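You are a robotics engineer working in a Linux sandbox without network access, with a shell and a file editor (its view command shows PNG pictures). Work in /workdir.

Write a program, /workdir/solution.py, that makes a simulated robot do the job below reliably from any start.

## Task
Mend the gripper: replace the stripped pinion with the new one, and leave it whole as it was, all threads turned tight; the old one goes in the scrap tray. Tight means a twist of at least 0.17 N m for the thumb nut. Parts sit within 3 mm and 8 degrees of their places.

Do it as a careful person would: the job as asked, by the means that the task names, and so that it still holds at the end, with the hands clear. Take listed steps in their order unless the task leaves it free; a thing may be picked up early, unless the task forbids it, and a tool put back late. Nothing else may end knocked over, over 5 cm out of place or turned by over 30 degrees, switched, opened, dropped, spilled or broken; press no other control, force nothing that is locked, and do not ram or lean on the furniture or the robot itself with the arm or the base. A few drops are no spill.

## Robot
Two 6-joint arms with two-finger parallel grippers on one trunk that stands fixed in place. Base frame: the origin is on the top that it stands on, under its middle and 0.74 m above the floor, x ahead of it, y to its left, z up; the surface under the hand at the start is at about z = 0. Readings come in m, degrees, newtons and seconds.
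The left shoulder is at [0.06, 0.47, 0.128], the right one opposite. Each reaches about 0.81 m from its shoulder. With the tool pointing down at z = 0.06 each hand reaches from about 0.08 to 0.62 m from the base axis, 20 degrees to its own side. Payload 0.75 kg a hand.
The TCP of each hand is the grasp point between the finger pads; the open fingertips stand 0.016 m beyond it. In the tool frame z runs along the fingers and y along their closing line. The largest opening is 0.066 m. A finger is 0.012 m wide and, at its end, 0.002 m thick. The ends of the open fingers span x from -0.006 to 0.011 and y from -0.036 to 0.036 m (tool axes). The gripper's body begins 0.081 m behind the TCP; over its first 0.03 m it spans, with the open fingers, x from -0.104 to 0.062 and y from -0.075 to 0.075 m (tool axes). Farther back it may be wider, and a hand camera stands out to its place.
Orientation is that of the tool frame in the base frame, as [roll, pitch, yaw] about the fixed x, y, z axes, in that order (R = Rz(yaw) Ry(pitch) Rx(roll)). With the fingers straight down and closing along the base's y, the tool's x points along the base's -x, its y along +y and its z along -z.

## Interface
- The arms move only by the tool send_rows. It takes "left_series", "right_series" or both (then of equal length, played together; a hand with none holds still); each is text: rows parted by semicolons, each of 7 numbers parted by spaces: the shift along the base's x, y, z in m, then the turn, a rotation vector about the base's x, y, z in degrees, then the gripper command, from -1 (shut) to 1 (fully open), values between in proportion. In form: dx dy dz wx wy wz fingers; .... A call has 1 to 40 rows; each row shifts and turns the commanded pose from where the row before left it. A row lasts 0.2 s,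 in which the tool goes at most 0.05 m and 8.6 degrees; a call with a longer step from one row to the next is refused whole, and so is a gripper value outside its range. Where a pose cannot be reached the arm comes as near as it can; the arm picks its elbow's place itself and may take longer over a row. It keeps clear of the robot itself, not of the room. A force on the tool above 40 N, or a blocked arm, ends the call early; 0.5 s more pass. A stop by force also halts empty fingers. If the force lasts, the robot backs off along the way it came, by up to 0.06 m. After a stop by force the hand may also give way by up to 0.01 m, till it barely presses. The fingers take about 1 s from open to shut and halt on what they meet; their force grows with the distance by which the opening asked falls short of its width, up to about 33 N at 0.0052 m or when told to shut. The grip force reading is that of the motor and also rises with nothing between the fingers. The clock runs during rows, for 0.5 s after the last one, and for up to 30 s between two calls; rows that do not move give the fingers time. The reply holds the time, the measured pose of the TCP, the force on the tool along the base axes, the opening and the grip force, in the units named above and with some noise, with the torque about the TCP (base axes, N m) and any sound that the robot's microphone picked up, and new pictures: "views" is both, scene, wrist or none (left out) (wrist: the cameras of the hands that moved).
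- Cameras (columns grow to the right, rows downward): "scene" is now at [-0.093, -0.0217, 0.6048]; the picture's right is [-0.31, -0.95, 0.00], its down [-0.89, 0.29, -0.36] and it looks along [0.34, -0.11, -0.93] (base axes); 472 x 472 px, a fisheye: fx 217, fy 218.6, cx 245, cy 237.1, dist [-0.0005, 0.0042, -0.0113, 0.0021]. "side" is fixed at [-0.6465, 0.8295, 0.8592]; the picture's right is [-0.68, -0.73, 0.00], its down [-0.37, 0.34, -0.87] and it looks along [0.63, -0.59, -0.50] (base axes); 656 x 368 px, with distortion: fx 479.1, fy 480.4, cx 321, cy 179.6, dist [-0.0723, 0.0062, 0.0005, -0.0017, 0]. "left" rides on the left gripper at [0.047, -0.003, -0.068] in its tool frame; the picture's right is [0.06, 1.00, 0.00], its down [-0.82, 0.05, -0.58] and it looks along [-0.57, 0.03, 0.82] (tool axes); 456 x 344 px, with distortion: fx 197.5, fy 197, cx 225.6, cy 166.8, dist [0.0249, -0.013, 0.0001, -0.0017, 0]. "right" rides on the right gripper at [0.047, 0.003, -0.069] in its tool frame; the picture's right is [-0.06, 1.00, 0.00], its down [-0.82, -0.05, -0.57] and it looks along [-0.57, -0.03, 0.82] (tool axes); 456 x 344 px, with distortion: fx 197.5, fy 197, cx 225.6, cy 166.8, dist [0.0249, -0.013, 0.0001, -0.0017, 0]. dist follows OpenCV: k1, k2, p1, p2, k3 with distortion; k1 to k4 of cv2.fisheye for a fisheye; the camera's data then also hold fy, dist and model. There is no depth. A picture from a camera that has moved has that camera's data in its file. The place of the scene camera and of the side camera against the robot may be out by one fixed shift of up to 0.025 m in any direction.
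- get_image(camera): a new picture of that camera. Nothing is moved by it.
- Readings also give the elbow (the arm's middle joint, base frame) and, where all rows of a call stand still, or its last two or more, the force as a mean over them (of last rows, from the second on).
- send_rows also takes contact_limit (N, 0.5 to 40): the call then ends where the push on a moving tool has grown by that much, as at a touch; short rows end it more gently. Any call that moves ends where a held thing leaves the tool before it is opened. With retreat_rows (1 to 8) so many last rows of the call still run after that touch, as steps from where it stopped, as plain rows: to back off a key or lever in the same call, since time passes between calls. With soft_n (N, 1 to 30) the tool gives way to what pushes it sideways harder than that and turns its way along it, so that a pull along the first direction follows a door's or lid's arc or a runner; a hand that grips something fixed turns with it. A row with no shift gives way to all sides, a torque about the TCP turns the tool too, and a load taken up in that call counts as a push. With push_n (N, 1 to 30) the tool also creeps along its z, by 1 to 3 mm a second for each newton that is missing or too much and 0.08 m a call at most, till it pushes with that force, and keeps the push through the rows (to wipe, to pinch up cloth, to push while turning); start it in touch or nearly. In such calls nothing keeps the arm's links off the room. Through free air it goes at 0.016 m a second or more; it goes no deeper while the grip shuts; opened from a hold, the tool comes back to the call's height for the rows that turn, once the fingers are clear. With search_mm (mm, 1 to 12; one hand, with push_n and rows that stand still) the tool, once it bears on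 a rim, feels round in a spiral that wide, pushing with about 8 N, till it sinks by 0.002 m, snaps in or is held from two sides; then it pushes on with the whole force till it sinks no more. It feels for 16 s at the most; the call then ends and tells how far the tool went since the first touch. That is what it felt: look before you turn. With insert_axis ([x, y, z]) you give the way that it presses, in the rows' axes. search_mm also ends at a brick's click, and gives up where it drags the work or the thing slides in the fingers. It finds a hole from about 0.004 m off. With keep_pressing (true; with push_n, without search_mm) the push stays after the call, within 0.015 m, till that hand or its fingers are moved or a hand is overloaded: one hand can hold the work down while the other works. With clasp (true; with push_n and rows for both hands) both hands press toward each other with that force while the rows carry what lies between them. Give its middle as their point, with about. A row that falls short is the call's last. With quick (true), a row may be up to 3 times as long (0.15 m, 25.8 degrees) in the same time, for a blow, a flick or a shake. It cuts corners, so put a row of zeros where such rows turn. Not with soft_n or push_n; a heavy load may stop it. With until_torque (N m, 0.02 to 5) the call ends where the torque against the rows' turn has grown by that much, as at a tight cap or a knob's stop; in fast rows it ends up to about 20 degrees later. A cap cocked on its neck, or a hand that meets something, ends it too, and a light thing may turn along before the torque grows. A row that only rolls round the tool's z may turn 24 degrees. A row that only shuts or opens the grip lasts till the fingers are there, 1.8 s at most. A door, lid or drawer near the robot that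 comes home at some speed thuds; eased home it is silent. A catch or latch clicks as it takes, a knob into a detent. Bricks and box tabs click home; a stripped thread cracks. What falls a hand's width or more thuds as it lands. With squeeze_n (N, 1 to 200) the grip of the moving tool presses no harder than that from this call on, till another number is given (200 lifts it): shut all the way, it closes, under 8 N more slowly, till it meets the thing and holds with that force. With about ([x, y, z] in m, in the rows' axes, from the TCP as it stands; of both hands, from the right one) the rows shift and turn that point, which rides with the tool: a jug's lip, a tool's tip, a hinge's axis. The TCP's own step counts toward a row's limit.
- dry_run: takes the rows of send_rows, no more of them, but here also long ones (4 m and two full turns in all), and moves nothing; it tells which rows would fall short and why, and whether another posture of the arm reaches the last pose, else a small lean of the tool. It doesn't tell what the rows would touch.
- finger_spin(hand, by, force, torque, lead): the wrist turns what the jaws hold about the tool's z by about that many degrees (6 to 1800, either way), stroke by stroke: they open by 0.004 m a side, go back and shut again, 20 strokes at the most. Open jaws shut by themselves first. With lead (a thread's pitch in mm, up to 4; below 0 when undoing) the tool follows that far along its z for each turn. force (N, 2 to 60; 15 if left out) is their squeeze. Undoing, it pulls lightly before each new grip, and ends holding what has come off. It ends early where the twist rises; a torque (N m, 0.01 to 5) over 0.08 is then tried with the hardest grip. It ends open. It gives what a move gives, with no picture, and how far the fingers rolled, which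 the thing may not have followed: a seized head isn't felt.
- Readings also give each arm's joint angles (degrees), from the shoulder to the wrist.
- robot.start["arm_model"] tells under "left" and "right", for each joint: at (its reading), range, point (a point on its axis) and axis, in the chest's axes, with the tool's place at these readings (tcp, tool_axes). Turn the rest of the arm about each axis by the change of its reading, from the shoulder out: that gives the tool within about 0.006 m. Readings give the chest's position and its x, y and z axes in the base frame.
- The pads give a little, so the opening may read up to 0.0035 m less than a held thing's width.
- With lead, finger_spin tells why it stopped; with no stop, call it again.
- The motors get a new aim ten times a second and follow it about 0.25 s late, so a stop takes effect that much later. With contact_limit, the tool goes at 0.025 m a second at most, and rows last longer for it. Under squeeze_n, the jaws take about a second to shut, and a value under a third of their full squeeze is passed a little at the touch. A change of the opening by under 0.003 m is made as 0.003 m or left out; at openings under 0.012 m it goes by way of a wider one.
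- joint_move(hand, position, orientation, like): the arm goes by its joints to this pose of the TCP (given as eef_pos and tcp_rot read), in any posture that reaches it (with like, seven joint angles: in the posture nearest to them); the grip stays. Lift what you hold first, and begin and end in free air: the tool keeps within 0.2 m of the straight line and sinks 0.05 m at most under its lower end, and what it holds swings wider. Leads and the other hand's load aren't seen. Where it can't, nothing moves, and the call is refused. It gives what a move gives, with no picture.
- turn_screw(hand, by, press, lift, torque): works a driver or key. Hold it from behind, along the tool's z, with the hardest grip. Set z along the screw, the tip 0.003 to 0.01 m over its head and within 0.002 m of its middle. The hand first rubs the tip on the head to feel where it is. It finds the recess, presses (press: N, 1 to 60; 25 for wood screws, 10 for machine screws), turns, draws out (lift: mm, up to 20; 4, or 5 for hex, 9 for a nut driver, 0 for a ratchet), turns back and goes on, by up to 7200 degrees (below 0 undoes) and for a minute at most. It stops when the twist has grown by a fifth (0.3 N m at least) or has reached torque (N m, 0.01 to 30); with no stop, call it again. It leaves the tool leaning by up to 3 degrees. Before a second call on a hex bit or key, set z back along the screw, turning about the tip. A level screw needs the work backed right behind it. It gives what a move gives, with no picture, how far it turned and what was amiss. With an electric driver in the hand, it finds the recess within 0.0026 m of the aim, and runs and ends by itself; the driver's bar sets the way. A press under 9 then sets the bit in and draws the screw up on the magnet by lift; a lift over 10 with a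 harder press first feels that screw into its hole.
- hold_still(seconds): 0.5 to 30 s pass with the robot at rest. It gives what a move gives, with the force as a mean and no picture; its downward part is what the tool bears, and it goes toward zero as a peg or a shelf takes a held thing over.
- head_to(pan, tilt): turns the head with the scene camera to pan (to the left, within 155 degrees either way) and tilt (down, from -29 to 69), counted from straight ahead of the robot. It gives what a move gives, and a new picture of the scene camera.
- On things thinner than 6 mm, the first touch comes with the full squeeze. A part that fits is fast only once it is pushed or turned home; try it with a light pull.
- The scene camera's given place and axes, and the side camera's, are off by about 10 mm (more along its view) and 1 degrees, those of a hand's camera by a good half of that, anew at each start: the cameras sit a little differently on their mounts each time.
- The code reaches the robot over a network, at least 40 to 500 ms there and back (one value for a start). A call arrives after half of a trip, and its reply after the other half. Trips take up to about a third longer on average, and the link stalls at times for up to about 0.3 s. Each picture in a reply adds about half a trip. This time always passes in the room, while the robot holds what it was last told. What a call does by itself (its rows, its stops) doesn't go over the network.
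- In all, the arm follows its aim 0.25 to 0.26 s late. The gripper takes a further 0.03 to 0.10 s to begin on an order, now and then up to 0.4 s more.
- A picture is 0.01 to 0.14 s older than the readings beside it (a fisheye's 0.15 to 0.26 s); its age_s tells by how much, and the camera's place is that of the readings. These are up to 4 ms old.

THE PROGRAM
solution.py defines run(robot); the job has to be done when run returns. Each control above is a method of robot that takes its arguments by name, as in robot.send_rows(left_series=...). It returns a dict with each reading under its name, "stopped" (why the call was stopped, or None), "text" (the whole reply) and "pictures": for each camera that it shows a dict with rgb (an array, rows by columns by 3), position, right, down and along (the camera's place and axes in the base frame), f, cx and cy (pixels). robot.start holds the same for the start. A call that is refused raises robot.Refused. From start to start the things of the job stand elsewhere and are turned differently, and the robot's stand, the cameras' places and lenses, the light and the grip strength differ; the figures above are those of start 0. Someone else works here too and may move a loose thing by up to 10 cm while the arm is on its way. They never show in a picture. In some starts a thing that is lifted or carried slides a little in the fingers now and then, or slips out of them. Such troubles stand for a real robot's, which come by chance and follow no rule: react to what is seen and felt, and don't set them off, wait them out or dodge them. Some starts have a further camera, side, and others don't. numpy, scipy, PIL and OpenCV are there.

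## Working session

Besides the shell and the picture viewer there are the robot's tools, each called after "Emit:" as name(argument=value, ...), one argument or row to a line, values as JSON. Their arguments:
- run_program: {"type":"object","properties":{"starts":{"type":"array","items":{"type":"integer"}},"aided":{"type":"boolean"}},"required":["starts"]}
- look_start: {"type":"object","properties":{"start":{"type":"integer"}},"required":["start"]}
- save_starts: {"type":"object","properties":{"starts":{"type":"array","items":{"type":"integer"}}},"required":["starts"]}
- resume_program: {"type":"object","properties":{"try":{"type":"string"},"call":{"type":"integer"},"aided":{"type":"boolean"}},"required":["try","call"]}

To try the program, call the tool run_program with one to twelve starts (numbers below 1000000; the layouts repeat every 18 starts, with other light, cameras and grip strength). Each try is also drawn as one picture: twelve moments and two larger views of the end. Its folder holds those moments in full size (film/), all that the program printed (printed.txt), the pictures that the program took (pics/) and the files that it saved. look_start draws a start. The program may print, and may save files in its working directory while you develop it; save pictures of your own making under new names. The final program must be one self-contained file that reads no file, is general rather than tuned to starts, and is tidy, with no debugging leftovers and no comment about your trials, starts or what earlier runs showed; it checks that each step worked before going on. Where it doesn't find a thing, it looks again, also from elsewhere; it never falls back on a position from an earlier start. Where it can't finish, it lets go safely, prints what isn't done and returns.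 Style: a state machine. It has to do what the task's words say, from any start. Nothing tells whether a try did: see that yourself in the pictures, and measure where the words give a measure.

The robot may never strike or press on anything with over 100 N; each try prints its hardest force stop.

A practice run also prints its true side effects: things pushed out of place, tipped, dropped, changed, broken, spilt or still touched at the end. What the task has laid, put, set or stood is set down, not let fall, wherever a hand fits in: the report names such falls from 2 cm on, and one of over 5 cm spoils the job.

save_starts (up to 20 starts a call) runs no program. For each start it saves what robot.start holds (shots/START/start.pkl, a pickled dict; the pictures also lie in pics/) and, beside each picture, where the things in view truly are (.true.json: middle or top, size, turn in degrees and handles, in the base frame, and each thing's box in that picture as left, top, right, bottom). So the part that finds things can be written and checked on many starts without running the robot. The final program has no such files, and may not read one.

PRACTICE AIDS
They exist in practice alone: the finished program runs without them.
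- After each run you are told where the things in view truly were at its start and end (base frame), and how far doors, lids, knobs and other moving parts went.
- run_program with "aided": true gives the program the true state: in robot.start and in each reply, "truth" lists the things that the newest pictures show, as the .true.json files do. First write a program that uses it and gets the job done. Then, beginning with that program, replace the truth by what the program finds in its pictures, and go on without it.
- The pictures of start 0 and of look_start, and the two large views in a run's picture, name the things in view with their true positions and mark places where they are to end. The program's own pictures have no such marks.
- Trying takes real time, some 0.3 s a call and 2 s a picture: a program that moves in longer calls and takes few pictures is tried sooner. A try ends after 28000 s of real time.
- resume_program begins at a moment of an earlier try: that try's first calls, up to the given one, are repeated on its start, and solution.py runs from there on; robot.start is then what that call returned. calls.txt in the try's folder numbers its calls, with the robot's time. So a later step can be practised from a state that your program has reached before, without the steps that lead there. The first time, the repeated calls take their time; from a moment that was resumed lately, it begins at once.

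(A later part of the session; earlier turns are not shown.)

```bash
cd /workdir; ls; ls dev runs; cat dev/vis.py
```

```text
dev
pics
runs
shots
solution.py
start0
dev:
base0.py
bundle.py
kin0.py
models0.py
mont.py
mounts.pkl
vis.py

runs:
002_start0
003_start13
003_start7
004_start14
004_start6
import cv2
import numpy as np
from scipy.spatial import ConvexHull
from scipy.spatial.transform import Rotation

X, Y, Z = np.eye(3)


# ---------------------------------------------------------------- geometry

def rot(vector):
    return Rotation.from_rotvec(vector, degrees=True).as_matrix()


def turn_of(matrix):
    return Rotation.from_matrix(matrix[:3, :3]).as_rotvec(degrees=True)


def pose(place=(0, 0, 0), axes=None):
    matrix = np.eye(4)
    matrix[:3, 3] = place
    if axes is not None:
        matrix[:3, :3] = axes
    return matrix


def inv(matrix):
    return pose(-matrix[:3, :3].T @ matrix[:3, 3], matrix[:3, :3].T)


def apply(matrix, points):
    return np.asarray(points, float) @ matrix[:3, :3].T + matrix[:3, 3]


def unit(vectors):
    return vectors / np.maximum(np.linalg.norm(vectors, axis=-1, keepdims=True), 1e-9)


def circle(x, y, z, radius, count, phase=0.0):
    angles = np.radians(phase) + np.arange(count) * 2 * np.pi / count
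    return np.c_[x + radius * np.cos(angles), y + radius * np.sin(angles), np.full(count, z)]


def rectangle(x0, x1, y0, y1, z):
    return np.array([(x0, y0, z), (x1, y0, z), (x1, y1, z), (x0, y1, z)], float)


class Shape:
    """Edge samples, to be matched in pictures, and convex solids, which hide things."""

    def __init__(self, step=1.3):
        self.step = step
        self.rows = np.zeros((0, 8))      # point, tangent, radius of a round flank, weight
        self.solids = []

    def line(self, a, b, radius=0.0, weight=1.0):
        a, b = np.array(a, float), np.array(b, float)
        count = max(1, int(np.linalg.norm(b - a) / self.step))
        points = a + np.outer((np.arange(count) + 0.5) / count, b - a)
        rest = np.tile([*unit(b - a), radius, weight], (count, 1))
        self.rows = np.vstack([self.rows, np.c_[points, rest]])

    def loop(self, corners, weight=1.0):
        for a, b in zip(corners, np.roll(corners, -1, axis=0)):
            self.line(a, b, weight=weight)

    def ring(self, x, y, z, radius, weight=1.0):
        points = circle(x, y, z, radius, max(12, int(2 * np.pi * radius / self.step)))
        tangents = unit(np.cross(Z, points - (x, y, z)))
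        self.rows = np.vstack([self.rows, np.c_[points, tangents, np.tile([0, weight], (len(points), 1))]])

    def rod(self, a, b, radius, weight=1.0):
        self.line(a, b, radius, weight)
        self.line(a, b, -radius, weight)

    def solid(self, *point_sets):
        planes = ConvexHull(np.vstack(point_sets)).equations
        self.solids.append(planes[np.unique(planes.round(4), axis=0, return_index=True)[1]])

    def prism(self, lower, upper, weight=1.0):
        self.solid(lower, upper)
        self.loop(lower, weight)
        self.loop(upper, weight)
        for a, b in zip(lower, upper):
            self.line(a, b, weight=weight)

    def box(self, x0, x1, y0, y1, z0, z1, weight=1.0):
        self.prism(rectangle(x0, x1, y0, y1, z0), rectangle(x0, x1, y0, y1, z1), weight)

    def cylinder(self, x, y, z0, z1, radius, weight=1.0):
        self.solid(circle(x, y, z0, radius, 18), circle(x, y, z1, radius, 18))
        self.ring(x, y, z0, radius, weight)
        self.ring(x, y, z1, radius, weight)
        self.rod((x, y, z0), (x, y, z1), radius, weight)

    def add(self, other, where=np.eye(4)):
        rows = other.rows.copy()
        rows[:, :3] = apply(where, rows[:, :3])
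        rows[:, 3:6] = rows[:, 3:6] @ where[:3, :3].T
        self.rows = np.vstack([self.rows, rows])
        self.solids += [planes @ inv(where) for planes in other.solids]
        return self

    def contour(self, in_camera):
        """The edge samples and their tangents in the camera's frame."""
        points = apply(in_camera, self.rows[:, :3])
        tangents = self.rows[:, 3:6] @ in_camera[:3, :3].T
        radius = self.rows[:, 6:7]
        across = points - tangents * np.sum(points * tangents, axis=1, keepdims=True)
        sine = np.minimum(abs(radius) / np.maximum(np.linalg.norm(across, axis=1, keepdims=True), 1e-6), 1)
        side = unit(np.cross(tangents, points))
        return points + radius * np.sqrt(1 - sine ** 2) * side - abs(radius) * sine * unit(across), tangents

    def hides(self, in_camera, points, margin):
        """Which points of the camera's frame lie behind the solids, grown by margin."""
        if not self.solids or not len(points):
            return np.zeros(len(points), bool)
        planes = np.vstack(self.solids) @ inv(in_camera)
        starts = np.cumsum([0] + [len(s) for s in self.solids[:-1]])
        slope = (points @ planes[:, :3].T).astype(np.float32)
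        slope[slope == 0] = 1e-9
        cut = (margin - planes[:, 3]).astype(np.float32) / slope
        enter = np.maximum.reduceat(np.where(slope < 0, cut, 0), starts, axis=1)
        leave = np.minimum.reduceat(np.where(slope > 0, cut, 1), starts, axis=1)
        return (enter < leave).any(axis=1)


# ---------------------------------------------------------------- pictures

class View:
    """One picture with its lens."""

    def __init__(self, picture):
        self.rgb = np.ascontiguousarray(picture["rgb"])
        self.size = np.array(self.rgb.shape[1::-1])
        self.focal = np.array([picture["f"], picture.get("fy", picture["f"])])
        self.centre = np.array([picture["cx"], picture["cy"]])
        self.dist = np.array(picture.get("dist", np.zeros(5)), float)
        self.fisheye = picture.get("model") == "fisheye"
        self.given = pose(1000 * np.array(picture["position"]), Rotation.from_matrix(
            np.array([picture["right"], picture["down"], picture["along"]]).T).as_matrix())
        self.smooth = cv2.GaussianBlur(self.rgb.astype(np.float32), (0, 0), 0.7)

    def project(self, points):
        points = np.atleast_2d(points)
        flat = points[:, :2] / np.maximum(points[:, 2:], 1e-3)
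        square = np.sum(flat ** 2, axis=1, keepdims=True)
        if self.fisheye:
            angle = np.arctan(np.sqrt(square))
            bent = angle * (1 + sum(k * angle ** (2 * i + 2) for i, k in enumerate(self.dist)))
            return self.centre + self.focal * unit(flat) * bent
        k1, k2, p1, p2, k3 = self.dist
        square = np.minimum(square, 3.0)
        x, y = flat[:, :1], flat[:, 1:]
        skew = np.c_[2 * p1 * x * y + p2 * (square + 2 * x * x), p1 * (square + 2 * y * y) + 2 * p2 * x * y]
        return self.centre + self.focal * (flat * (1 + square * (k1 + square * (k2 + square * k3))) + skew)

    def rays(self, pixels):
        pixels = np.array(pixels, float).reshape(-1, 1, 2)
        lens = np.array([[self.focal[0], 0, self.centre[0]], [0, self.focal[1], self.centre[1]], [0, 0, 1]])
        undistort = cv2.fisheye.undistortPoints if self.fisheye else cv2.undistortPoints
        flat = undistort(pixels, lens, self.dist).reshape(-1, 2)
        return unit(np.c_[flat, np.ones(len(flat))])

    def inside(self, pixels, border=3):
        return np.all((pixels >= border) & (pixels < self.size - border), axis=-1)

    def colours(self, pixels):
        pixels = np.atleast_2d(pixels).astype(np.float32)
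        grid = pixels if pixels.ndim == 3 else pixels[:, None]
        found = cv2.remap(self.smooth, grid, None, cv2.INTER_LINEAR, borderMode=cv2.BORDER_REPLICATE)
        return found.reshape(*pixels.shape[:-1], 3)

    def edges(self, pixels, normals, reach):
        """Along each normal: the offset and the clarity (0 to 1) of every edge within reach."""
        offsets = np.arange(-reach - 1.5, reach + 1.6, 0.5)
        line = pixels[:, None] + offsets[None, :, None] * normals[:, None]
        along = (normals[:, ::-1] * (1, -1))[:, None]
        profile = sum(self.colours(line + k * along) for k in (-1, 0, 1)) / 3
        slope = np.linalg.norm(profile[:, 2:] - profile[:, :-2], axis=2)
        twist = np.linalg.norm(self.colours(line + along) - self.colours(line - along), axis=2)[:, 2:-2] / 2
        left, middle, right = slope[:, :-2], slope[:, 1:-1], slope[:, 2:]
        peak = (middle > left) & (middle >= right)
        shift = 0.25 * (left - right) / np.minimum(left - 2 * middle + right, -1e-6)
        floor = 4.0 + 0.05 * profile[:, 2:-2].mean(axis=2)
        clarity = middle ** 2 / (middle ** 2 + floor ** 2 + 4 * twist ** 2)
        return offsets[2:-2] + np.clip(shift, -0.5, 0.5), np.where(peak, clarity, 0) ** 2


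def outline(view, shape, in_camera, keep=slice(None)):
    """The shape's edge samples: in the camera's frame, as pixels, and their normals in the picture."""
    points, tangents = (part[keep] for part in shape.contour(in_camera))
    pixels = view.project(points)
    along = unit(view.project(points + 0.05 * tangents) - pixels)
    return points, pixels, along[:, ::-1] * (1, -1)


def visible(view, shape, in_camera, screens):
    points, tangents = shape.contour(in_camera)
    keep = np.flatnonzero((points[:, 2] > 15) & view.inside(view.project(points)) & (shape.rows[:, 7] > 0)
                          & (abs(np.sum(unit(points) * tangents, axis=1)) < 0.985))
    for screen, where, margin in [*screens, (shape, in_camera, -0.15)]:
        keep = keep[~screen.hides(where, points[keep], margin)]
    return keep


class Fit:
    def __init__(self, in_camera, support=0.0, count=0, spread=np.full(6, 99.0)):
        self.pose = in_camera     # the shape in the camera's frame
        self.support = support    # the share of its visible edges that the picture confirms
        self.count = count        # how many edge samples are confirmed
        self.spread = spread      # standard error of the turn and of the shift


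def fit_shape(view, shape, guess, frame, sigma, screens=(), reaches=(5, 3, 2, 1.5, 1.5), start=None):
    """Move the shape from its guess till its edges lie on those of the picture.

    sigma says how far the guess may be out: three turns about, and three shifts along, the axes of frame.
    """
    weights = 1 / np.array(sigma, float) ** 2
    now = guess if start is None else start
    result = Fit(now)
    for reach in reaches:
        keep = visible(view, shape, now, screens)
        if len(keep) < 8:
            return Fit(now)
        points, pixels, normals = outline(view, shape, now, keep)
        offsets, clarity = view.edges(pixels, normals, reach)
        local = apply(inv(frame), points)
        moves = [np.radians(np.cross(axis, local)) for axis in (X, Y, Z)] + [X, Y, Z]
        jacobian = np.stack([np.sum((view.project(points + 0.01 * move @ frame[:3, :3].T) - pixels) * normals, axis=1)
                             for move in moves], axis=1) / 0.01
        gone = inv(frame) @ now @ inv(guess) @ frame
        gone = np.r_[turn_of(gone), gone[:3, 3]]
        step = np.zeros(6)
        rows = np.arange(len(keep))
        for width in reach * np.array([0.6, 0.45, 0.35, 0.3]):
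            misses = offsets - (jacobian @ step)[:, None]
            scores = clarity / (1 + (misses / width) ** 2) ** 2
            best = scores.argmax(axis=1)
            trust = scores[rows, best] * shape.rows[keep, 7] / max(width, 0.6) ** 2
            normal = jacobian.T @ (jacobian * trust[:, None]) + np.diag(weights)
            step = step + np.linalg.solve(normal, jacobian.T @ (trust * misses[rows, best]) - weights * (gone + step))
        now = frame @ pose(step[3:], rot(step[:3])) @ inv(frame) @ now
        good = (abs(misses[rows, best]) < 0.8) & (clarity[rows, best] > 0.15)
        result = Fit(now, good.mean(), int(good.sum()), np.sqrt(np.diag(np.linalg.inv(normal))))
    return result
```

```bash
cd /workdir; cat dev/models0.py dev/kin0.py dev/base0.py; cat /tmp/g.py; cat dev/mont.py
```

```text
from vis import *
P0=dict(hx=45,hy=85,ht=74,hb=44,hr=3, bx=60,by=72,bt=8, sx=15,sy0=54,sy1=82,sz0=74,st=90,
 jx=9,jy=60,jyt=66,jyb=80,jt=152,jk=110,px=8,py=57,pz0=120,pz1=150,
 rt=82,rb=22.5,ry0=-30,ry1=80,rtip=12,rroot=16.5,rph=0,tw=0.8,rw=0.7,
 plx=49,ply=20,plb=106,plh=4.5, nr=12,nz=122,nn=7,nh=3.3, so=6.5,sht=116,shr=2.5,
 boltx=52,bolty=62,boltr=6,boltz=13)
def plate(p):
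    s=Shape(); s.box(-p['plx'],p['plx'],-p['ply'],p['ply'],p['plb'],114); s.ring(0,0,114,p['plh']); return s
def nut(p,x):
    s=Shape(); s.cylinder(x,0,p['nz'],134,p['nr']); s.cylinder(x,0,114,p['nz'],p['nn']); s.ring(x,0,134,p['nh']); return s
def half(p):
    s=Shape()
    s.box(-p['sx'],p['sx'],p['sy0'],p['sy1'],p['sz0'],p['st'])
    prof=[(p['jy'],p['st']),(p['jyb'],p['st']),(p['jyb'],p['jk']),(p['jyt'],p['jt']),(p['jy'],p['jt'])]
    s.prism(np.array([(-p['jx'],y,z) for y,z in prof]),np.array([(p['jx'],y,z) for y,z in prof]))
    s.box(-p['px'],p['px'],p['py'],p['jy'],p['pz0'],p['pz1'])
    s.solid(rectangle(-p['rb'],-p['rroot'],p['ry0'],p['ry1'],74),rectangle(-p['rb'],-p['rroot'],p['ry0'],p['ry1'],p['rt']))
    for z in (p['ht'],p['rt']):
        s.line((-p['rb'],p['ry0'],z),(-p['rb'],p['ry1'],z))
    for y in (p['ry0'],p['ry1']): s.line((-p['rb'],y,p['rt']),(-p['rroot'],y,p['rt']))
    pit=2*np.pi
    for k in range(-4,8):
        y=p['rph']+k*pit
        for sg in (-1,1):
            s.line((-p['rtip'],y+sg*p['tw'],p['rt']),(-p['rroot'],y+sg*(pit/2-p['rw']),p['rt']))
    s.prism(circle(36,0,p['ht'],p['so'],6,p.get('sph',30)),circle(36,0,106,p['so'],6,p.get('sph',30)))
    return s
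def frame(p):
    s=Shape(1.9); r=p['hr']; a,b=p['hx']-r,p['hy']-r
    core=[rectangle(-a,a,-b,b,z) for z in (p['hb']+r,p['ht']-r)]
    dirs=unit(np.array([(i,j,k) for i in (-1,0,1) for j in (-1,0,1) for k in (-1,0,1) if (i,j,k)!=(0,0,0)],float))
    s.solid(*[c+r*dirs for c in np.vstack(core)])
    for c in core:
        for u,v in zip(c,np.roll(c,1,0)): s.rod(u,v,r)
    for u,v in zip(*core): s.rod(u,v,r)
    s.box(-p['bx'],p['bx'],-p['by'],p['by'],0,p['bt'])
    return s
def whole(p):
    s=frame(p).add(half(p)).add(half(p),pose(axes=rot(180*Z)))
    s.add(plate(p)).add(nut(p,36)).add(nut(p,-36))
    return s
F0=dict(xa=-4,xa2=-22,ya=0,ya2=0,xb=4,yb=1.5,xo=15,yo=25,zt=16)
def finger(p):
    s=Shape(0.9)
    s.line((p['xa'],p['ya'],p['zt']),(p['xa2'],p['ya2'],-45))
    s.line((p['xa'],p['ya'],p['zt']),(p['xb'],p['ya'],p['zt']),weight=3)
    s.line((p['xb'],p['yb'],p['zt']),(p['xo'],p['yo'],-20))
    return s
def fingers(p,gap):
    s=Shape(); f=finger(p)
    for sg in (1,-1): s.add(f,pose((0,sg*gap/2,0),np.diag([1,sg,1.])))
    return s
def draw(view,items,sc=3,gamma=0.7,flip=True):
    im=(255*(view.rgb[...,::-1]/255.)**gamma).astype(np.uint8)
    im=cv2.resize(im,None,fx=sc,fy=sc,interpolation=cv2.INTER_CUBIC)
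    for shape,T,screens,*col in items:
        keep=visible(view,shape,T,screens)
        if not len(keep): continue
        _,px,nm=outline(view,shape,T,keep)
        off,cl=view.edges(px,nm,1.0)
        ok=((abs(off)<0.8)&(cl>0.15)).any(1)
        for q,o in zip(px,ok):
            cv2.circle(im,tuple(np.round(((q+.5)*sc-.5)*16).astype(int)),16 if sc>2 else 10,(col[0] if col else (0,255,0)) if o else (255,0,255),-1,cv2.LINE_AA,4)
    return im[::-1,::-1].copy() if flip else im
import numpy as np, pickle
from scipy.spatial.transform import Rotation as Rot
np.set_printoptions(precision=4, suppress=True, linewidth=200)
def rpy(a): return Rot.from_euler('xyz', a, degrees=True).as_matrix()
def rv(v): return Rot.from_rotvec(v, degrees=True).as_matrix()
def logr(R): return Rot.from_matrix(R).as_rotvec(degrees=True)
J=[0,1,3,4,5,6]
class Kin:
    def __init__(s,start,side):
        m=start['arm_model'][side]
        s.at=np.array(m['at'])[J]; s.pt=np.array(m['point'])[J]+start['chest position']; s.ax=np.array(m['axis'])[J]; s.ax/=np.linalg.norm(s.ax,axis=1)[:,None]
        s.tcp=np.array(m['tcp'])+start['chest position']; s.R0=Rot.from_matrix(np.array(m['tool_axes']).T).as_matrix()
    def fk(s,q,jac=False):
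        R=np.eye(3); t=np.zeros(3); A=[];P=[]
        for i in range(6):
            A.append(R@s.ax[i]); P.append(R@s.pt[i]+t)
            Ri=rv(s.ax[i]*(q[i]-s.at[i])); ti=s.pt[i]-Ri@s.pt[i]
            t=R@ti+t; R=R@Ri
        p=R@s.tcp+t; Rt=R@s.R0
        if jac:
            A=np.array(A);P=np.array(P)
            return p,Rt,np.vstack([np.cross(A,p-P).T*np.pi/180,A.T])
        return p,Rt
    def ik(s,p,R,q):
        q=np.array(q,float)
        for _ in range(20):
            a,b,Jm=s.fk(q,True)
            e=np.r_[p-a,logr(R@b.T)]
            q=q+np.linalg.solve(Jm,e)
            if np.abs(e[:3]).max()<1e-6: break
        return q
import numpy as np, cv2, pickle, time, os
from scipy.spatial.transform import Rotation as Rot
np.set_printoptions(precision=4, suppress=True, linewidth=200)

def rpy(a): return Rot.from_euler('xyz', a, degrees=True).as_matrix()
def rv(v): return Rot.from_rotvec(v, degrees=True).as_matrix()
def logr(R): return Rot.from_matrix(R).as_rotvec(degrees=True)
DOWN = rpy([180, 0, 180])
def down(yaw=0, pitch=0): return rv([0,0,yaw]) @ rv([0,pitch,0]) @ DOWN

LOG=[]
class Arm:
    def __init__(s, robot, side):
        s.robot=robot; s.side=side; s.grip=1.0
        s.take(robot.start); s.cp=s.p.copy(); s.cR=s.R.copy()
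    def take(s, r):
        s.r=r
        s.p=np.array(r[s.side+'_eef_pos']); s.R=rpy(r[s.side+'_tcp_rot'])
        s.f=np.array(r[s.side+'_wrist_force']); s.tq=np.array(r[s.side+'_wrist_torque']); s.gap=r[s.side+'_finger_gap']
    def rows(s, rows, **kw):
        txt='; '.join(' '.join('%.5f'%v for v in r) for r in rows)
        r=s.robot.send_rows(**{s.side+'_series':txt}, **kw)
        s.take(r)
        for q in rows:
            s.cp=s.cp+np.array(q[:3]); s.cR=rv(q[3:6])@s.cR; s.grip=q[6]
        return r
    def go(s, p, R=None, grip=None, step=0.03, astep=7, hold=0, **kw):
        R=s.cR if R is None else R
        grip=s.grip if grip is None else grip
        d=np.array(p)-s.cp; w=logr(R@s.cR.T)
        n=int(max(1,np.ceil(np.linalg.norm(d)/step),np.ceil(np.linalg.norm(w)/astep)))
        rows=[list(d/n)+list(w/n)+[grip]]*n+[[0]*6+[grip]]*hold
        r=s.rows(rows, **kw)
        s.show('go')
        return r
    def show(s, tag):
        print(tag, s.side, 't %.1f'%s.r['t'], 'cmd',s.cp,'err mm',np.round((s.p-s.cp)*1000,1),'deg',np.round(logr(s.R@s.cR.T),1),'F',s.f,'T',s.tq,'gap',s.gap,s.r[s.side+'_grip_force'],'q',s.r[s.side+'_joint angles'],s.r['stopped'])
    def snap(s, tag=''):
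        r=s.robot.get_image(camera=s.side)
        LOG.append((tag,s.side,r))
        return r
def dump(name='log.pkl'):
    pickle.dump(LOG,open(name,'wb'))
import sys; sys.path.insert(0,'/workdir/dev')
from bundle import *
from mont import mont
np.set_printoptions(precision=2,suppress=True,linewidth=200)
pf,mounts=pickle.load(open('/workdir/dev/mounts.pkl','rb'))
def finger_body(gap):
    s=Shape()
    for sg in (1,-1):
        m=np.array([1,sg,1]); o=np.array([0,sg*gap/2,0])
        s.solid(np.array([(-2.5,0,16),(7.5,0,16),(-2.5,2,16),(7.5,2,16),(-27,6,-55),(22,6,-45),(22,28,-45),(-27,28,-55)])*m+o)
        s.solid(np.array([(x,y,z) for x,z in ((-20,-40),(17,-30),(27,-45),(27,-65),(-20,-65)) for y in (4,40)])*m+o)
    return s
def coarse(v,s,T,screens,R=24):
    keep=visible(v,s,T,screens)[::2]; pts,px,nm=outline(v,s,T,keep)
    off,cl=v.edges(px,nm,R*1.45)
    cl=cv2.GaussianBlur(cl.astype(np.float32),(0,0),2.5,sigmaY=0.01)
    g=np.arange(-R,R+1,1.0); D=np.stack(np.meshgrid(g,g),-1).reshape(-1,2)
    idx=np.clip(np.round((D@nm.T-off[0,0])*2).astype(int),0,cl.shape[1]-1)
    sc=cl[np.arange(len(keep))[None],idx].sum(1); d=D[sc.argmax()]
    z=np.median(pts[:,2]); return pose((d[0]*z/197,d[1]*z/197,0))@T
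items=[]; p=P0; S=whole(p)
for run,st,c in (('002_start0',0,(140,-70,0)),('003_start7',7,(140,30,0)),('003_start13',13,(190,-20,0))):
    for tag,side,r in pickle.load(open(f'/workdir/runs/{run}/log.pkl','rb')):
        if tag!='fix': continue
        v=View(r['pictures'][side]); M=mounts[(st,side)]
        s0=pickle.load(open(f'/workdir/shots/{st}/start.pkl','rb')); M0=inv(tool_of(s0,side))@View(s0['pictures'][side]).given
        tool=v.given@inv(M0); T=inv(tool@M)@pose(c); scr=[(finger_body(66),inv(M),1.0)]
        T1=coarse(v,S,T,scr)
        f=fit_shape(v,S,T,inv(M),[3]*3+[8]*3,scr,(8,6,4,3,2,2),start=T1)
        items.append(dict(view=v,guess=T,frame=inv(M),sigma=[3]*3+[8]*3,screens=scr,pose=f.pose,fit=f,M=M,tool=tool,c=c,id=(st,side)))
print([round(I['fit'].support,2) for I in items])
pickle.dump(items,open('/tmp/items.pkl','wb'))
mont([draw(I['view'],[(S,I['pose'],I['screens'])],2) for I in [items[k] for k in (1,5,7,15)]],'/tmp/m.png',2,1,False)
import sys, cv2, numpy as np, glob, os
def mont(files, out, cols=3, scale=1.0, flip=True, crop=None):
    ims=[]
    for f in files:
        im=cv2.imread(f) if isinstance(f,str) else f
        if flip and im.shape[0]==344: im=im[::-1,::-1]
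        if crop: im=im[crop[1]:crop[3],crop[0]:crop[2]]
        im=cv2.resize(im,None,fx=scale,fy=scale,interpolation=cv2.INTER_CUBIC).copy()
        if isinstance(f,str): cv2.putText(im,os.path.basename(f)[:-4],(4,14),0,0.5,(0,255,255),1)
        ims.append(im)
    h=max(i.shape[0] for i in ims); w=max(i.shape[1] for i in ims)
    rows=(len(ims)+cols-1)//cols
    M=np.zeros((rows*h,cols*w,3),np.uint8)
    for k,im in enumerate(ims):
        M[k//cols*h:k//cols*h+im.shape[0],k%cols*w:k%cols*w+im.shape[1]]=im
    cv2.imwrite(out,M)
if __name__=='__main__':
    run=sys.argv[1]; cols=int(sys.argv[2]); sc=float(sys.argv[3])
    d=glob.glob(f'/workdir/runs/{run}*')[0]
    fs=[]
    for a in sys.argv[4:]:
        if '-' in a:
            lo,hi=map(int,a.split('-'))
            fs+=[f for f in sorted(glob.glob(d+'/pics/*.png')) if lo<=int(os.path.basename(f).split('_')[0])<=hi]
        else: fs+=sorted(glob.glob(f'{d}/pics/{int(a):03d}_*.png'))
    mont(fs,'/tmp/m.png',cols,sc)
```

```bash
cd /workdir; cat dev/bundle.py; cat solution.py | tail -80
```

```text
from models0 import *
import pickle
def rpy(a): return Rotation.from_euler('xyz', a, degrees=True).as_matrix()
def tool_of(rd,side): return pose(1000*np.array(rd[side+'_eef_pos']),rpy(rd[side+'_tcp_rot']))
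def bundle(items, p, names, build, iters=4, reach=2.0, psig=3.0, verbose=True):
    """items: dicts with view, pose, guess, frame, sigma, screens, key"""
    p=dict(p)
    for it in range(iters):
        cache={}
        H=np.eye(len(names))/psig**2; b=np.zeros(len(names)); sup=[]; rms=[]
        for I in items:
            k=I.get('key')
            if k not in cache:
                s=build(p,k); ds=[]
                for n in names:
                    d=build({**p,n:p[n]+1e-3},k); d.sg=1
                    if len(d.rows)!=len(s.rows): d=build({**p,n:p[n]-1e-3},k); d.sg=-1
                    ds.append(d)
                cache[k]=(s,ds)
            s,ds=cache[k]; v=I['view']
            f=fit_shape(v,s,I['guess'],I['frame'],I['sigma'],I['screens'],(reach,1.5),start=I['pose']); I['pose']=T=f.pose; I['fit']=f; sup.append(f.support)
            keep=visible(v,s,T,I['screens'])
            if len(keep)<8: continue
            pts,px,nm=outline(v,s,T,keep); off,cl=v.edges(px,nm,reach)
            w=max(0.5,reach*0.4); sc=cl/(1+(off/w)**2)**2; bi=sc.argmax(1); r=np.arange(len(keep)); tr=sc[r,bi]*s.rows[keep,7]/0.6**2; e=off[r,bi]
            fr=I['frame']; loc=apply(inv(fr),pts)
            mv=[np.radians(np.cross(a,loc)) for a in (X,Y,Z)]+[X,Y,Z]
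            Jp=np.stack([np.sum((v.project(pts+0.01*m@fr[:3,:3].T)-px)*nm,1) for m in mv],1)/0.01
            Jq=np.stack([np.sum((v.project(d.contour(T)[0][keep])-px)*nm,1)/1e-3*d.sg if len(d.rows)==len(s.rows) else np.zeros(len(keep)) for d in ds],1)
            g=inv(fr)@T@inv(I['guess'])@fr; g=np.r_[turn_of(g),g[:3,3]]; W=1/np.array(I['sigma'],float)**2
            A=Jp.T@(Jp*tr[:,None])+np.diag(W); B=Jp.T@(Jq*tr[:,None]); bp=Jp.T@(tr*e)-W*g
            H+=Jq.T@(Jq*tr[:,None])-B.T@np.linalg.solve(A,B); b+=Jq.T@(tr*e)-B.T@np.linalg.solve(A,bp)
            I['back']=(np.linalg.solve(A,bp),np.linalg.solve(A,B))
            rms.append(np.sqrt((tr*e*e).sum()/tr.sum()))
        d=np.linalg.solve(H,b)*1.3
        for I in items:
            if 'back' in I:
                u=I['back'][0]-I['back'][1]@d; fr=I['frame']; I['pose']=fr@pose(u[3:],rot(u[:3]))@inv(fr)@I['pose']; del I['back']
        for n,x in zip(names,d): p[n]=round(float(p[n]+x),3)
        if verbose: print(it,'support %.3f min %.3f rms %.3f maxstep %.2f'%(np.mean(sup),np.min(sup),np.mean(rms),abs(d).max()))
    sd=np.sqrt(np.diag(np.linalg.inv(H)))
    print(' '.join(f'{n}={p[n]:.2f}({s:.2f})' for n,s in zip(names,sd)))
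    return p
def find_fingers(v,shape,mount):
    """coarse search of the camera's place on its mount"""
    best=None
    grey=v.smooth.max(2)
    pts,_=shape.contour(inv(mount)); keep=np.flatnonzero(v.inside(v.project(pts),10))[::2]
    c=[]
    for dx in np.arange(-12,13,1.5):
      for dy in np.arange(-10,11,1.5):
        for dz in np.arange(-12,13,2):
            T=inv(pose((dx,dy,dz))@mount)
            _,px,nm=outline(v,shape,T,keep)
            ok=v.inside(px)
            d=np.linalg.norm(v.colours(px+1.8*nm)-v.colours(px-1.8*nm),axis=1)
            c.append((np.mean(np.minimum(d,50)*ok),dx,dy,dz))
    c.sort(reverse=True)
    return inv(pose(c[0][1:])@mount)
DOWN = rpy([180, 0, 180])
def down(yaw=0, pitch=0): return rv([0,0,yaw]) @ rv([0,pitch,0]) @ DOWN

LOG=[]
class Arm:
    def __init__(s, robot, side):
        s.robot=robot; s.side=side; s.grip=1.0
        s.take(robot.start); s.cp=s.p.copy(); s.cR=s.R.copy()
    def take(s, r):
        s.r=r
        s.p=np.array(r[s.side+'_eef_pos']); s.R=rpy(r[s.side+'_tcp_rot'])
        s.f=np.array(r[s.side+'_wrist_force']); s.tq=np.array(r[s.side+'_wrist_torque']); s.gap=r[s.side+'_finger_gap']
    def rows(s, rows, **kw):
        txt='; '.join(' '.join('%.5f'%v for v in r) for r in rows)
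        r=s.robot.send_rows(**{s.side+'_series':txt}, **kw)
        s.take(r)
        for q in rows:
            s.cp=s.cp+np.array(q[:3]); s.cR=rv(q[3:6])@s.cR; s.grip=q[6]
        return r
    def go(s, p, R=None, grip=None, step=0.03, astep=7, hold=0, **kw):
        R=s.cR if R is None else R
        grip=s.grip if grip is None else grip
        d=np.array(p)-s.cp; w=logr(R@s.cR.T)
        n=int(max(1,np.ceil(np.linalg.norm(d)/step),np.ceil(np.linalg.norm(w)/astep)))
        rows=[list(d/n)+list(w/n)+[grip]]*n+[[0]*6+[grip]]*hold
        r=s.rows(rows, **kw)
        pass
        return r
    def show(s, tag):
        print(tag, s.side, 't %.1f'%s.r['t'], 'cmd',s.cp,'err mm',np.round((s.p-s.cp)*1000,1),'deg',np.round(logr(s.R@s.cR.T),1),'F',s.f,'T',s.tq,'gap',s.gap,s.r[s.side+'_grip_force'],'q',s.r[s.side+'_joint angles'],s.r['stopped'])
    def snap(s, tag=''):
        r=s.robot.get_image(camera=s.side)
        LOG.append((tag,s.side,r))
        return r
def dump(name='log.pkl'):
    pickle.dump(LOG,open(name,'wb'))
J=[0,1,3,4,5,6]
class Kin:
    def __init__(s,start,side):
        m=start['arm_model'][side]
        s.at=np.array(m['at'])[J]; s.pt=np.array(m['point'])[J]+start['chest position']; s.ax=np.array(m['axis'])[J]; s.ax/=np.linalg.norm(s.ax,axis=1)[:,None]
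        s.tcp=np.array(m['tcp'])+start['chest position']; s.R0=Rot.from_matrix(np.array(m['tool_axes']).T).as_matrix()
    def fk(s,q,jac=False):
        R=np.eye(3); t=np.zeros(3); A=[];P=[]
        for i in range(6):
            A.append(R@s.ax[i]); P.append(R@s.pt[i]+t)
            Ri=rv(s.ax[i]*(q[i]-s.at[i])); ti=s.pt[i]-Ri@s.pt[i]
            t=R@ti+t; R=R@Ri
        p=R@s.tcp+t; Rt=R@s.R0
        if jac:
            A=np.array(A);P=np.array(P)
            return p,Rt,np.vstack([np.cross(A,p-P).T*np.pi/180,A.T])
        return p,Rt
    def ik(s,p,R,q):
        q=np.array(q,float)
        for _ in range(20):
            a,b,Jm=s.fk(q,True)
            e=np.r_[p-a,logr(R@b.T)]
            q=q+np.linalg.solve(Jm,e)
            if np.abs(e[:3]).max()<1e-6: break
        return q
def run(robot):
    D=[]
    try:
      for side,sg in (('right',1),):
        A=Arm(robot,side); K=Kin(robot.start,side)
        B=Arm(robot,'left'); B.go([0.25,0.42,0.28])
        A.go([0.2,-0.02*sg,0.23],down(0))
        q=np.array(A.r[side+'_joint angles'])[J]; qc=K.ik(A.cp,A.cR,q)
        def rec(tag):
            D.append((tag,A.r['t'],qc.copy(),K.ik(A.p,A.R,q),A.f.copy(),A.tq.copy(),A.p.copy()))
        for k in range(8):
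            A.take(robot.hold_still(seconds=1.0)); rec(-1)
        for j,st,n in ((0,0.1,6),(1,0.4,9),(2,0.25,9),(3,0.25,8),(4,0.2,8),(5,0.25,5)):
            for s in [1]*n+[-1]*n+[1]*n:
                qc[j]+=s*st; p,R=K.fk(qc)
                A.rows([list(p-A.cp)+list(logr(R@A.cR.T))+[1]]); rec(j)
            qc[j]-=st*n; p,R=K.fk(qc); A.go(p,R); rec(-2)
    finally:
        pickle.dump(D,open('id.pkl','wb'))
```

View /workdir/start0/pics/000_scene.png

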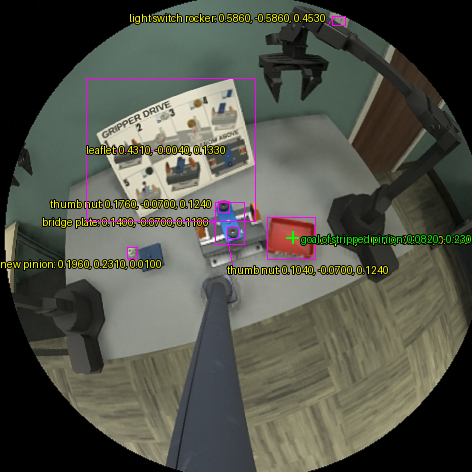

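```bash
cd /workdir; cat shots/0/pics/*scene*.true.json | head -120; ls shots/0 shots/0/pics; python3 -c "
import pickle
s=pickle.load(open('shots/0/start.pkl','rb'))
print({k:v for k,v in s.items() if k not in('pictures','text')})
print(s['text'])
print({k:v for k,v in s['pictures']['scene'].items() if k!='rgb'})
p,_=pickle.load(open('/tmp/items3.pkl','rb')) if False else (0,0)
"; cd dev; python3 -c "
import pickle
from bundle import *
p,_=pickle.load(open('/tmp/items3.pkl','rb')); print(p)
pf,m=pickle.load(open('mounts.pkl','rb')); print(pf)"
```

```text
{"time_s": 0.0, "things": [{"name": "new pinion", "centre": [0.196, 0.231, 0.01], "size": [0.031, 0.032, 0.02], "yaw": -20.0, "tilt": 0, "foot_top_z": [0.0, 0.02], "box": [127, 247, 137, 258]}, {"name": "bridge plate", "centre": [0.14, -0.07, 0.11], "size": [0.04, 0.098, 0.008], "yaw": -90.0, "tilt": 0, "foot_top_z": [0.106, 0.114], "box": [215, 202, 244, 244]}, {"name": "thumb nut", "centre": [0.104, -0.07, 0.124], "size": [0.025, 0.024, 0.02], "yaw": -90.0, "tilt": 0, "foot_top_z": [0.114, 0.134], "box": [227, 227, 238, 238]}, {"name": "thumb nut", "centre": [0.176, -0.07, 0.124], "size": [0.025, 0.024, 0.02], "yaw": -90.0, "tilt": 0, "foot_top_z": [0.114, 0.134], "box": [218, 201, 229, 212]}, {"name": "stripped pinion", "centre": [0.14, -0.07, 0.084], "size": [0.031, 0.032, 0.02], "yaw": -90.0, "tilt": 0, "foot_top_z": [0.074, 0.094]}, {"name": "scrap tray", "top": [0.082, -0.23, 0.004], "size": [0.124, 0.094], "yaw": -118.0}, {"name": "leaflet", "centre": [0.431, -0.004, 0.133], "size": [0.42, 0.193, 0.265], "yaw": -80.0, "tilt": 0, "foot_top_z": [0.0, 0.265], "box": [86, 78, 255, 221]}, {"name": "scrap tray", "centre": [0.082, -0.23, 0.016], "size": [0.13, 0.1, 0.032], "yaw": -118.0, "tilt": 0, "foot_top_z": [0.0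, 0.032], "box": [267, 217, 315, 259]}, {"name": "light switch rocker", "centre": [0.586, -0.586, 0.453], "handles": [[0.587, -0.586, 0.433]], "moves": "turns", "axis": [0.0, -1.0, 0.0], "pivot": [0.587, -0.586, 0.453], "now": 7.0, "shut_open": [-7.0, 7.0], "box": [332, 16, 345, 25]}]}shots/0:
pics
start.pkl

shots/0/pics:
000_left.json
000_left.png
000_left.true.json
000_right.json
000_right.png
000_right.true.json
000_scene.json
000_scene.png
000_scene.true.json
000_side.json
000_side.png
000_side.true.json
{'stopped': None, 't': 0.0, 'left_eef_pos': [0.3969, 0.4697, 0.3062], 'left_tcp_rot': [179.9, -0.7, 179.8], 'left_wrist_force': [-0.3, -1.2, 0.3], 'left_wrist_torque': [-0.05, 0.03, -0.04], 'left_finger_gap': 0.066, 'left_grip_force': 0.0, 'left_joint angles': [0.1, -2.0, 0.0, 77.3, -0.1, 105.4, -0.1], 'left_elbow': [0.1088, 0.47, 0.43], 'right_eef_pos': [0.3131, -0.2776, 0.3105], 'right_tcp_rot': [-179.7, -0.1, 180.0], 'right_wrist_force': [1.2, 0.3, -0.6], 'right_wrist_torque': [-0.02, 0.02, -0.01], 'right_finger_gap': 0.066, 'right_grip_force': 0.1, 'right_joint angles': [37.3, -5.8, 0.0, 80.8, -0.1, 105.3, 37.2], 'right_elbow': [0.083, -0.4522, 0.4329], 'chest position': [0.0002, 0.0001, 0.128], 'chest axes': [[1.0, 0.0004, 0.0], [-0.0004, 1.0, 0.0], [0.0, 0.0, 1.0]], 'head pan, tilt': [-17.9, 68.8], 'arm_model': {'left': {'at': [0.13, -1.95, 0.0, 77.26, -0.11, 105.41, -0.15], 'range': [[-175.0, 175.0], [-104.0, 70.0], [0.0, 0.0], [2.0, 178.0], [-175.0, 175.0], [-105.0, 126.0], [-175.0, 175.0]], 'point': [[0.06, 0.47, -0.048], [0.06, 0.47, 0.0], [0.06, 0.47, 0.0], [0.1093, 0.4699, 0.3019], [0.3028, 0.4695, 0.3526], [0.3995, 0.4692, 0.378], [0.3982, 0.4694, 0.2732]], 'axis': [[0.0, 0.0, -1.0], [0.0022, 1.0, 0.0], [0.0, 0.0, 0.0], [0.0022, 1.0, 0.0], [-0.9673, 0.0022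, -0.2536], [0.0018, 1.0, 0.0018], [0.0125, -0.0018, 0.9999]], 'slides': [False, False, False, False, False, False, False], 'tcp': [0.3971, 0.4696, 0.1783], 'tool_axes': [[-0.9999, 0.0035, 0.0117], [0.0036, 1.0, 0.0018], [-0.0117, 0.0018, -0.9999]]}, 'right': {'at': [37.28, -5.79, 0.0, 80.77, -0.11, 105.32, 37.19], 'range': [[-175.0, 175.0], [-104.0, 70.0], [0.0, 0.0], [2.0, 178.0], [-175.0, 175.0], [-105.0, 126.0], [-175.0, 175.0]], 'point': [[0.06, -0.47, -0.048], [0.06, -0.47, 0.0], [0.06, -0.47, 0.0], [0.0831, -0.4524, 0.3045], [0.2368, -0.3354, 0.3563], [0.3136, -0.2769, 0.3822], [0.3133, -0.2774, 0.2775]], 'axis': [[0.0, 0.0, 1.0], [-0.6057, 0.7957, 0.0], [0.0, 0.0, 0.0], [-0.6057, 0.7957, 0.0], [0.7685, 0.585, 0.2591], [-0.6053, 0.796, -0.0018], [-0.0031, -0.0046, -1.0]], 'slides': [False, False, False, False, False, False, False], 'tcp': [0.3131, -0.2779, 0.1825], 'tool_axes': [[-1.0, -0.0002, 0.0023], [-0.0002, 1.0, -0.0046], [-0.0023, -0.0046, -1.0]]}}}
t: 0.0
left_eef_pos: [0.3969, 0.4697, 0.3062]
left_tcp_rot: [179.9, -0.7, 179.8]
left_wrist_force: [-0.3, -1.2, 0.3]
left_wrist_torque: [-0.05, 0.03, -0.04]
left_finger_gap: 0.066
left_grip_force: 0.0
left_joint angles: [0.1, -2.0, 0.0, 77.3, -0.1, 105.4, -0.1]
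left_elbow: [0.1088, 0.47, 0.43]
right_eef_pos: [0.3131, -0.2776, 0.3105]
right_tcp_rot: [-179.7, -0.1, 180.0]
right_wrist_force: [1.2, 0.3, -0.6]
right_wrist_torque: [-0.02, 0.02, -0.01]
right_finger_gap: 0.066
right_grip_force: 0.1
right_joint angles: [37.3, -5.8, 0.0, 80.8, -0.1, 105.3, 37.2]
right_elbow: [0.083, -0.4522, 0.4329]
chest position: [0.0002, 0.0001, 0.128]
chest axes: [[1.0, 0.0004, 0.0], [-0.0004, 1.0, 0.0], [0.0, 0.0, 1.0]]
head pan, tilt: [-17.9, 68.8]
{'position': array([-0.093 , -0.0217,  0.6048]), 'right': array([-0.3077, -0.9515,  0.    ]), 'down': array([-0.8868,  0.2868, -0.3624]), 'along': array([ 0.3448, -0.1115, -0.932 ]), 'f': 217.0, 'cx': 245.0, 'cy': 237.1, 'fy': 218.6, 'dist': array([-0.0005,  0.0042, -0.0113,  0.0021]), 'model': 'fisheye', 'age_s': 0.196}
{'hx': 45.592, 'hy': 84.527, 'ht': 74, 'hb': 38.071, 'hr': 3, 'bx': 63.508, 'by': 73.633, 'bt': 7.723, 'sx': 15.659, 'sy0': 54.449, 'sy1': 80.967, 'sz0': 74, 'st': 89.63, 'jx': 9.686, 'jy': 60.311, 'jyt': 67.131, 'jyb': 80.937, 'jt': 151.487, 'jk': 102.14, 'px': 8.913, 'py': 57.428, 'pz0': 120.154, 'pz1': 151.395, 'rt': 81.895, 'rb': 23.817, 'ry0': -27.823, 'ry1': 79.773, 'rtip': 12.03, 'rroot': 16.51, 'rph': 3.183, 'tw': 0.71, 'rw': 0.744, 'plx': 48.955, 'ply': 19.91, 'plb': 106, 'plh': 5.033, 'nr': 12.49, 'nz': 122.768, 'nn': 6.557, 'nh': 3.558, 'so': 7.696, 'sht': 116, 'shr': 2.5, 'boltx': 52, 'bolty': 62, 'boltr': 6, 'boltz': 13, 'sph': 30}
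{'xa': -2.675, 'xa2': -23.778, 'ya': 0.2, 'ya2': 5.843, 'xb': 7.364, 'yb': 1.74, 'xo': 14.775, 'yo': 17.004, 'zt': 16}
```

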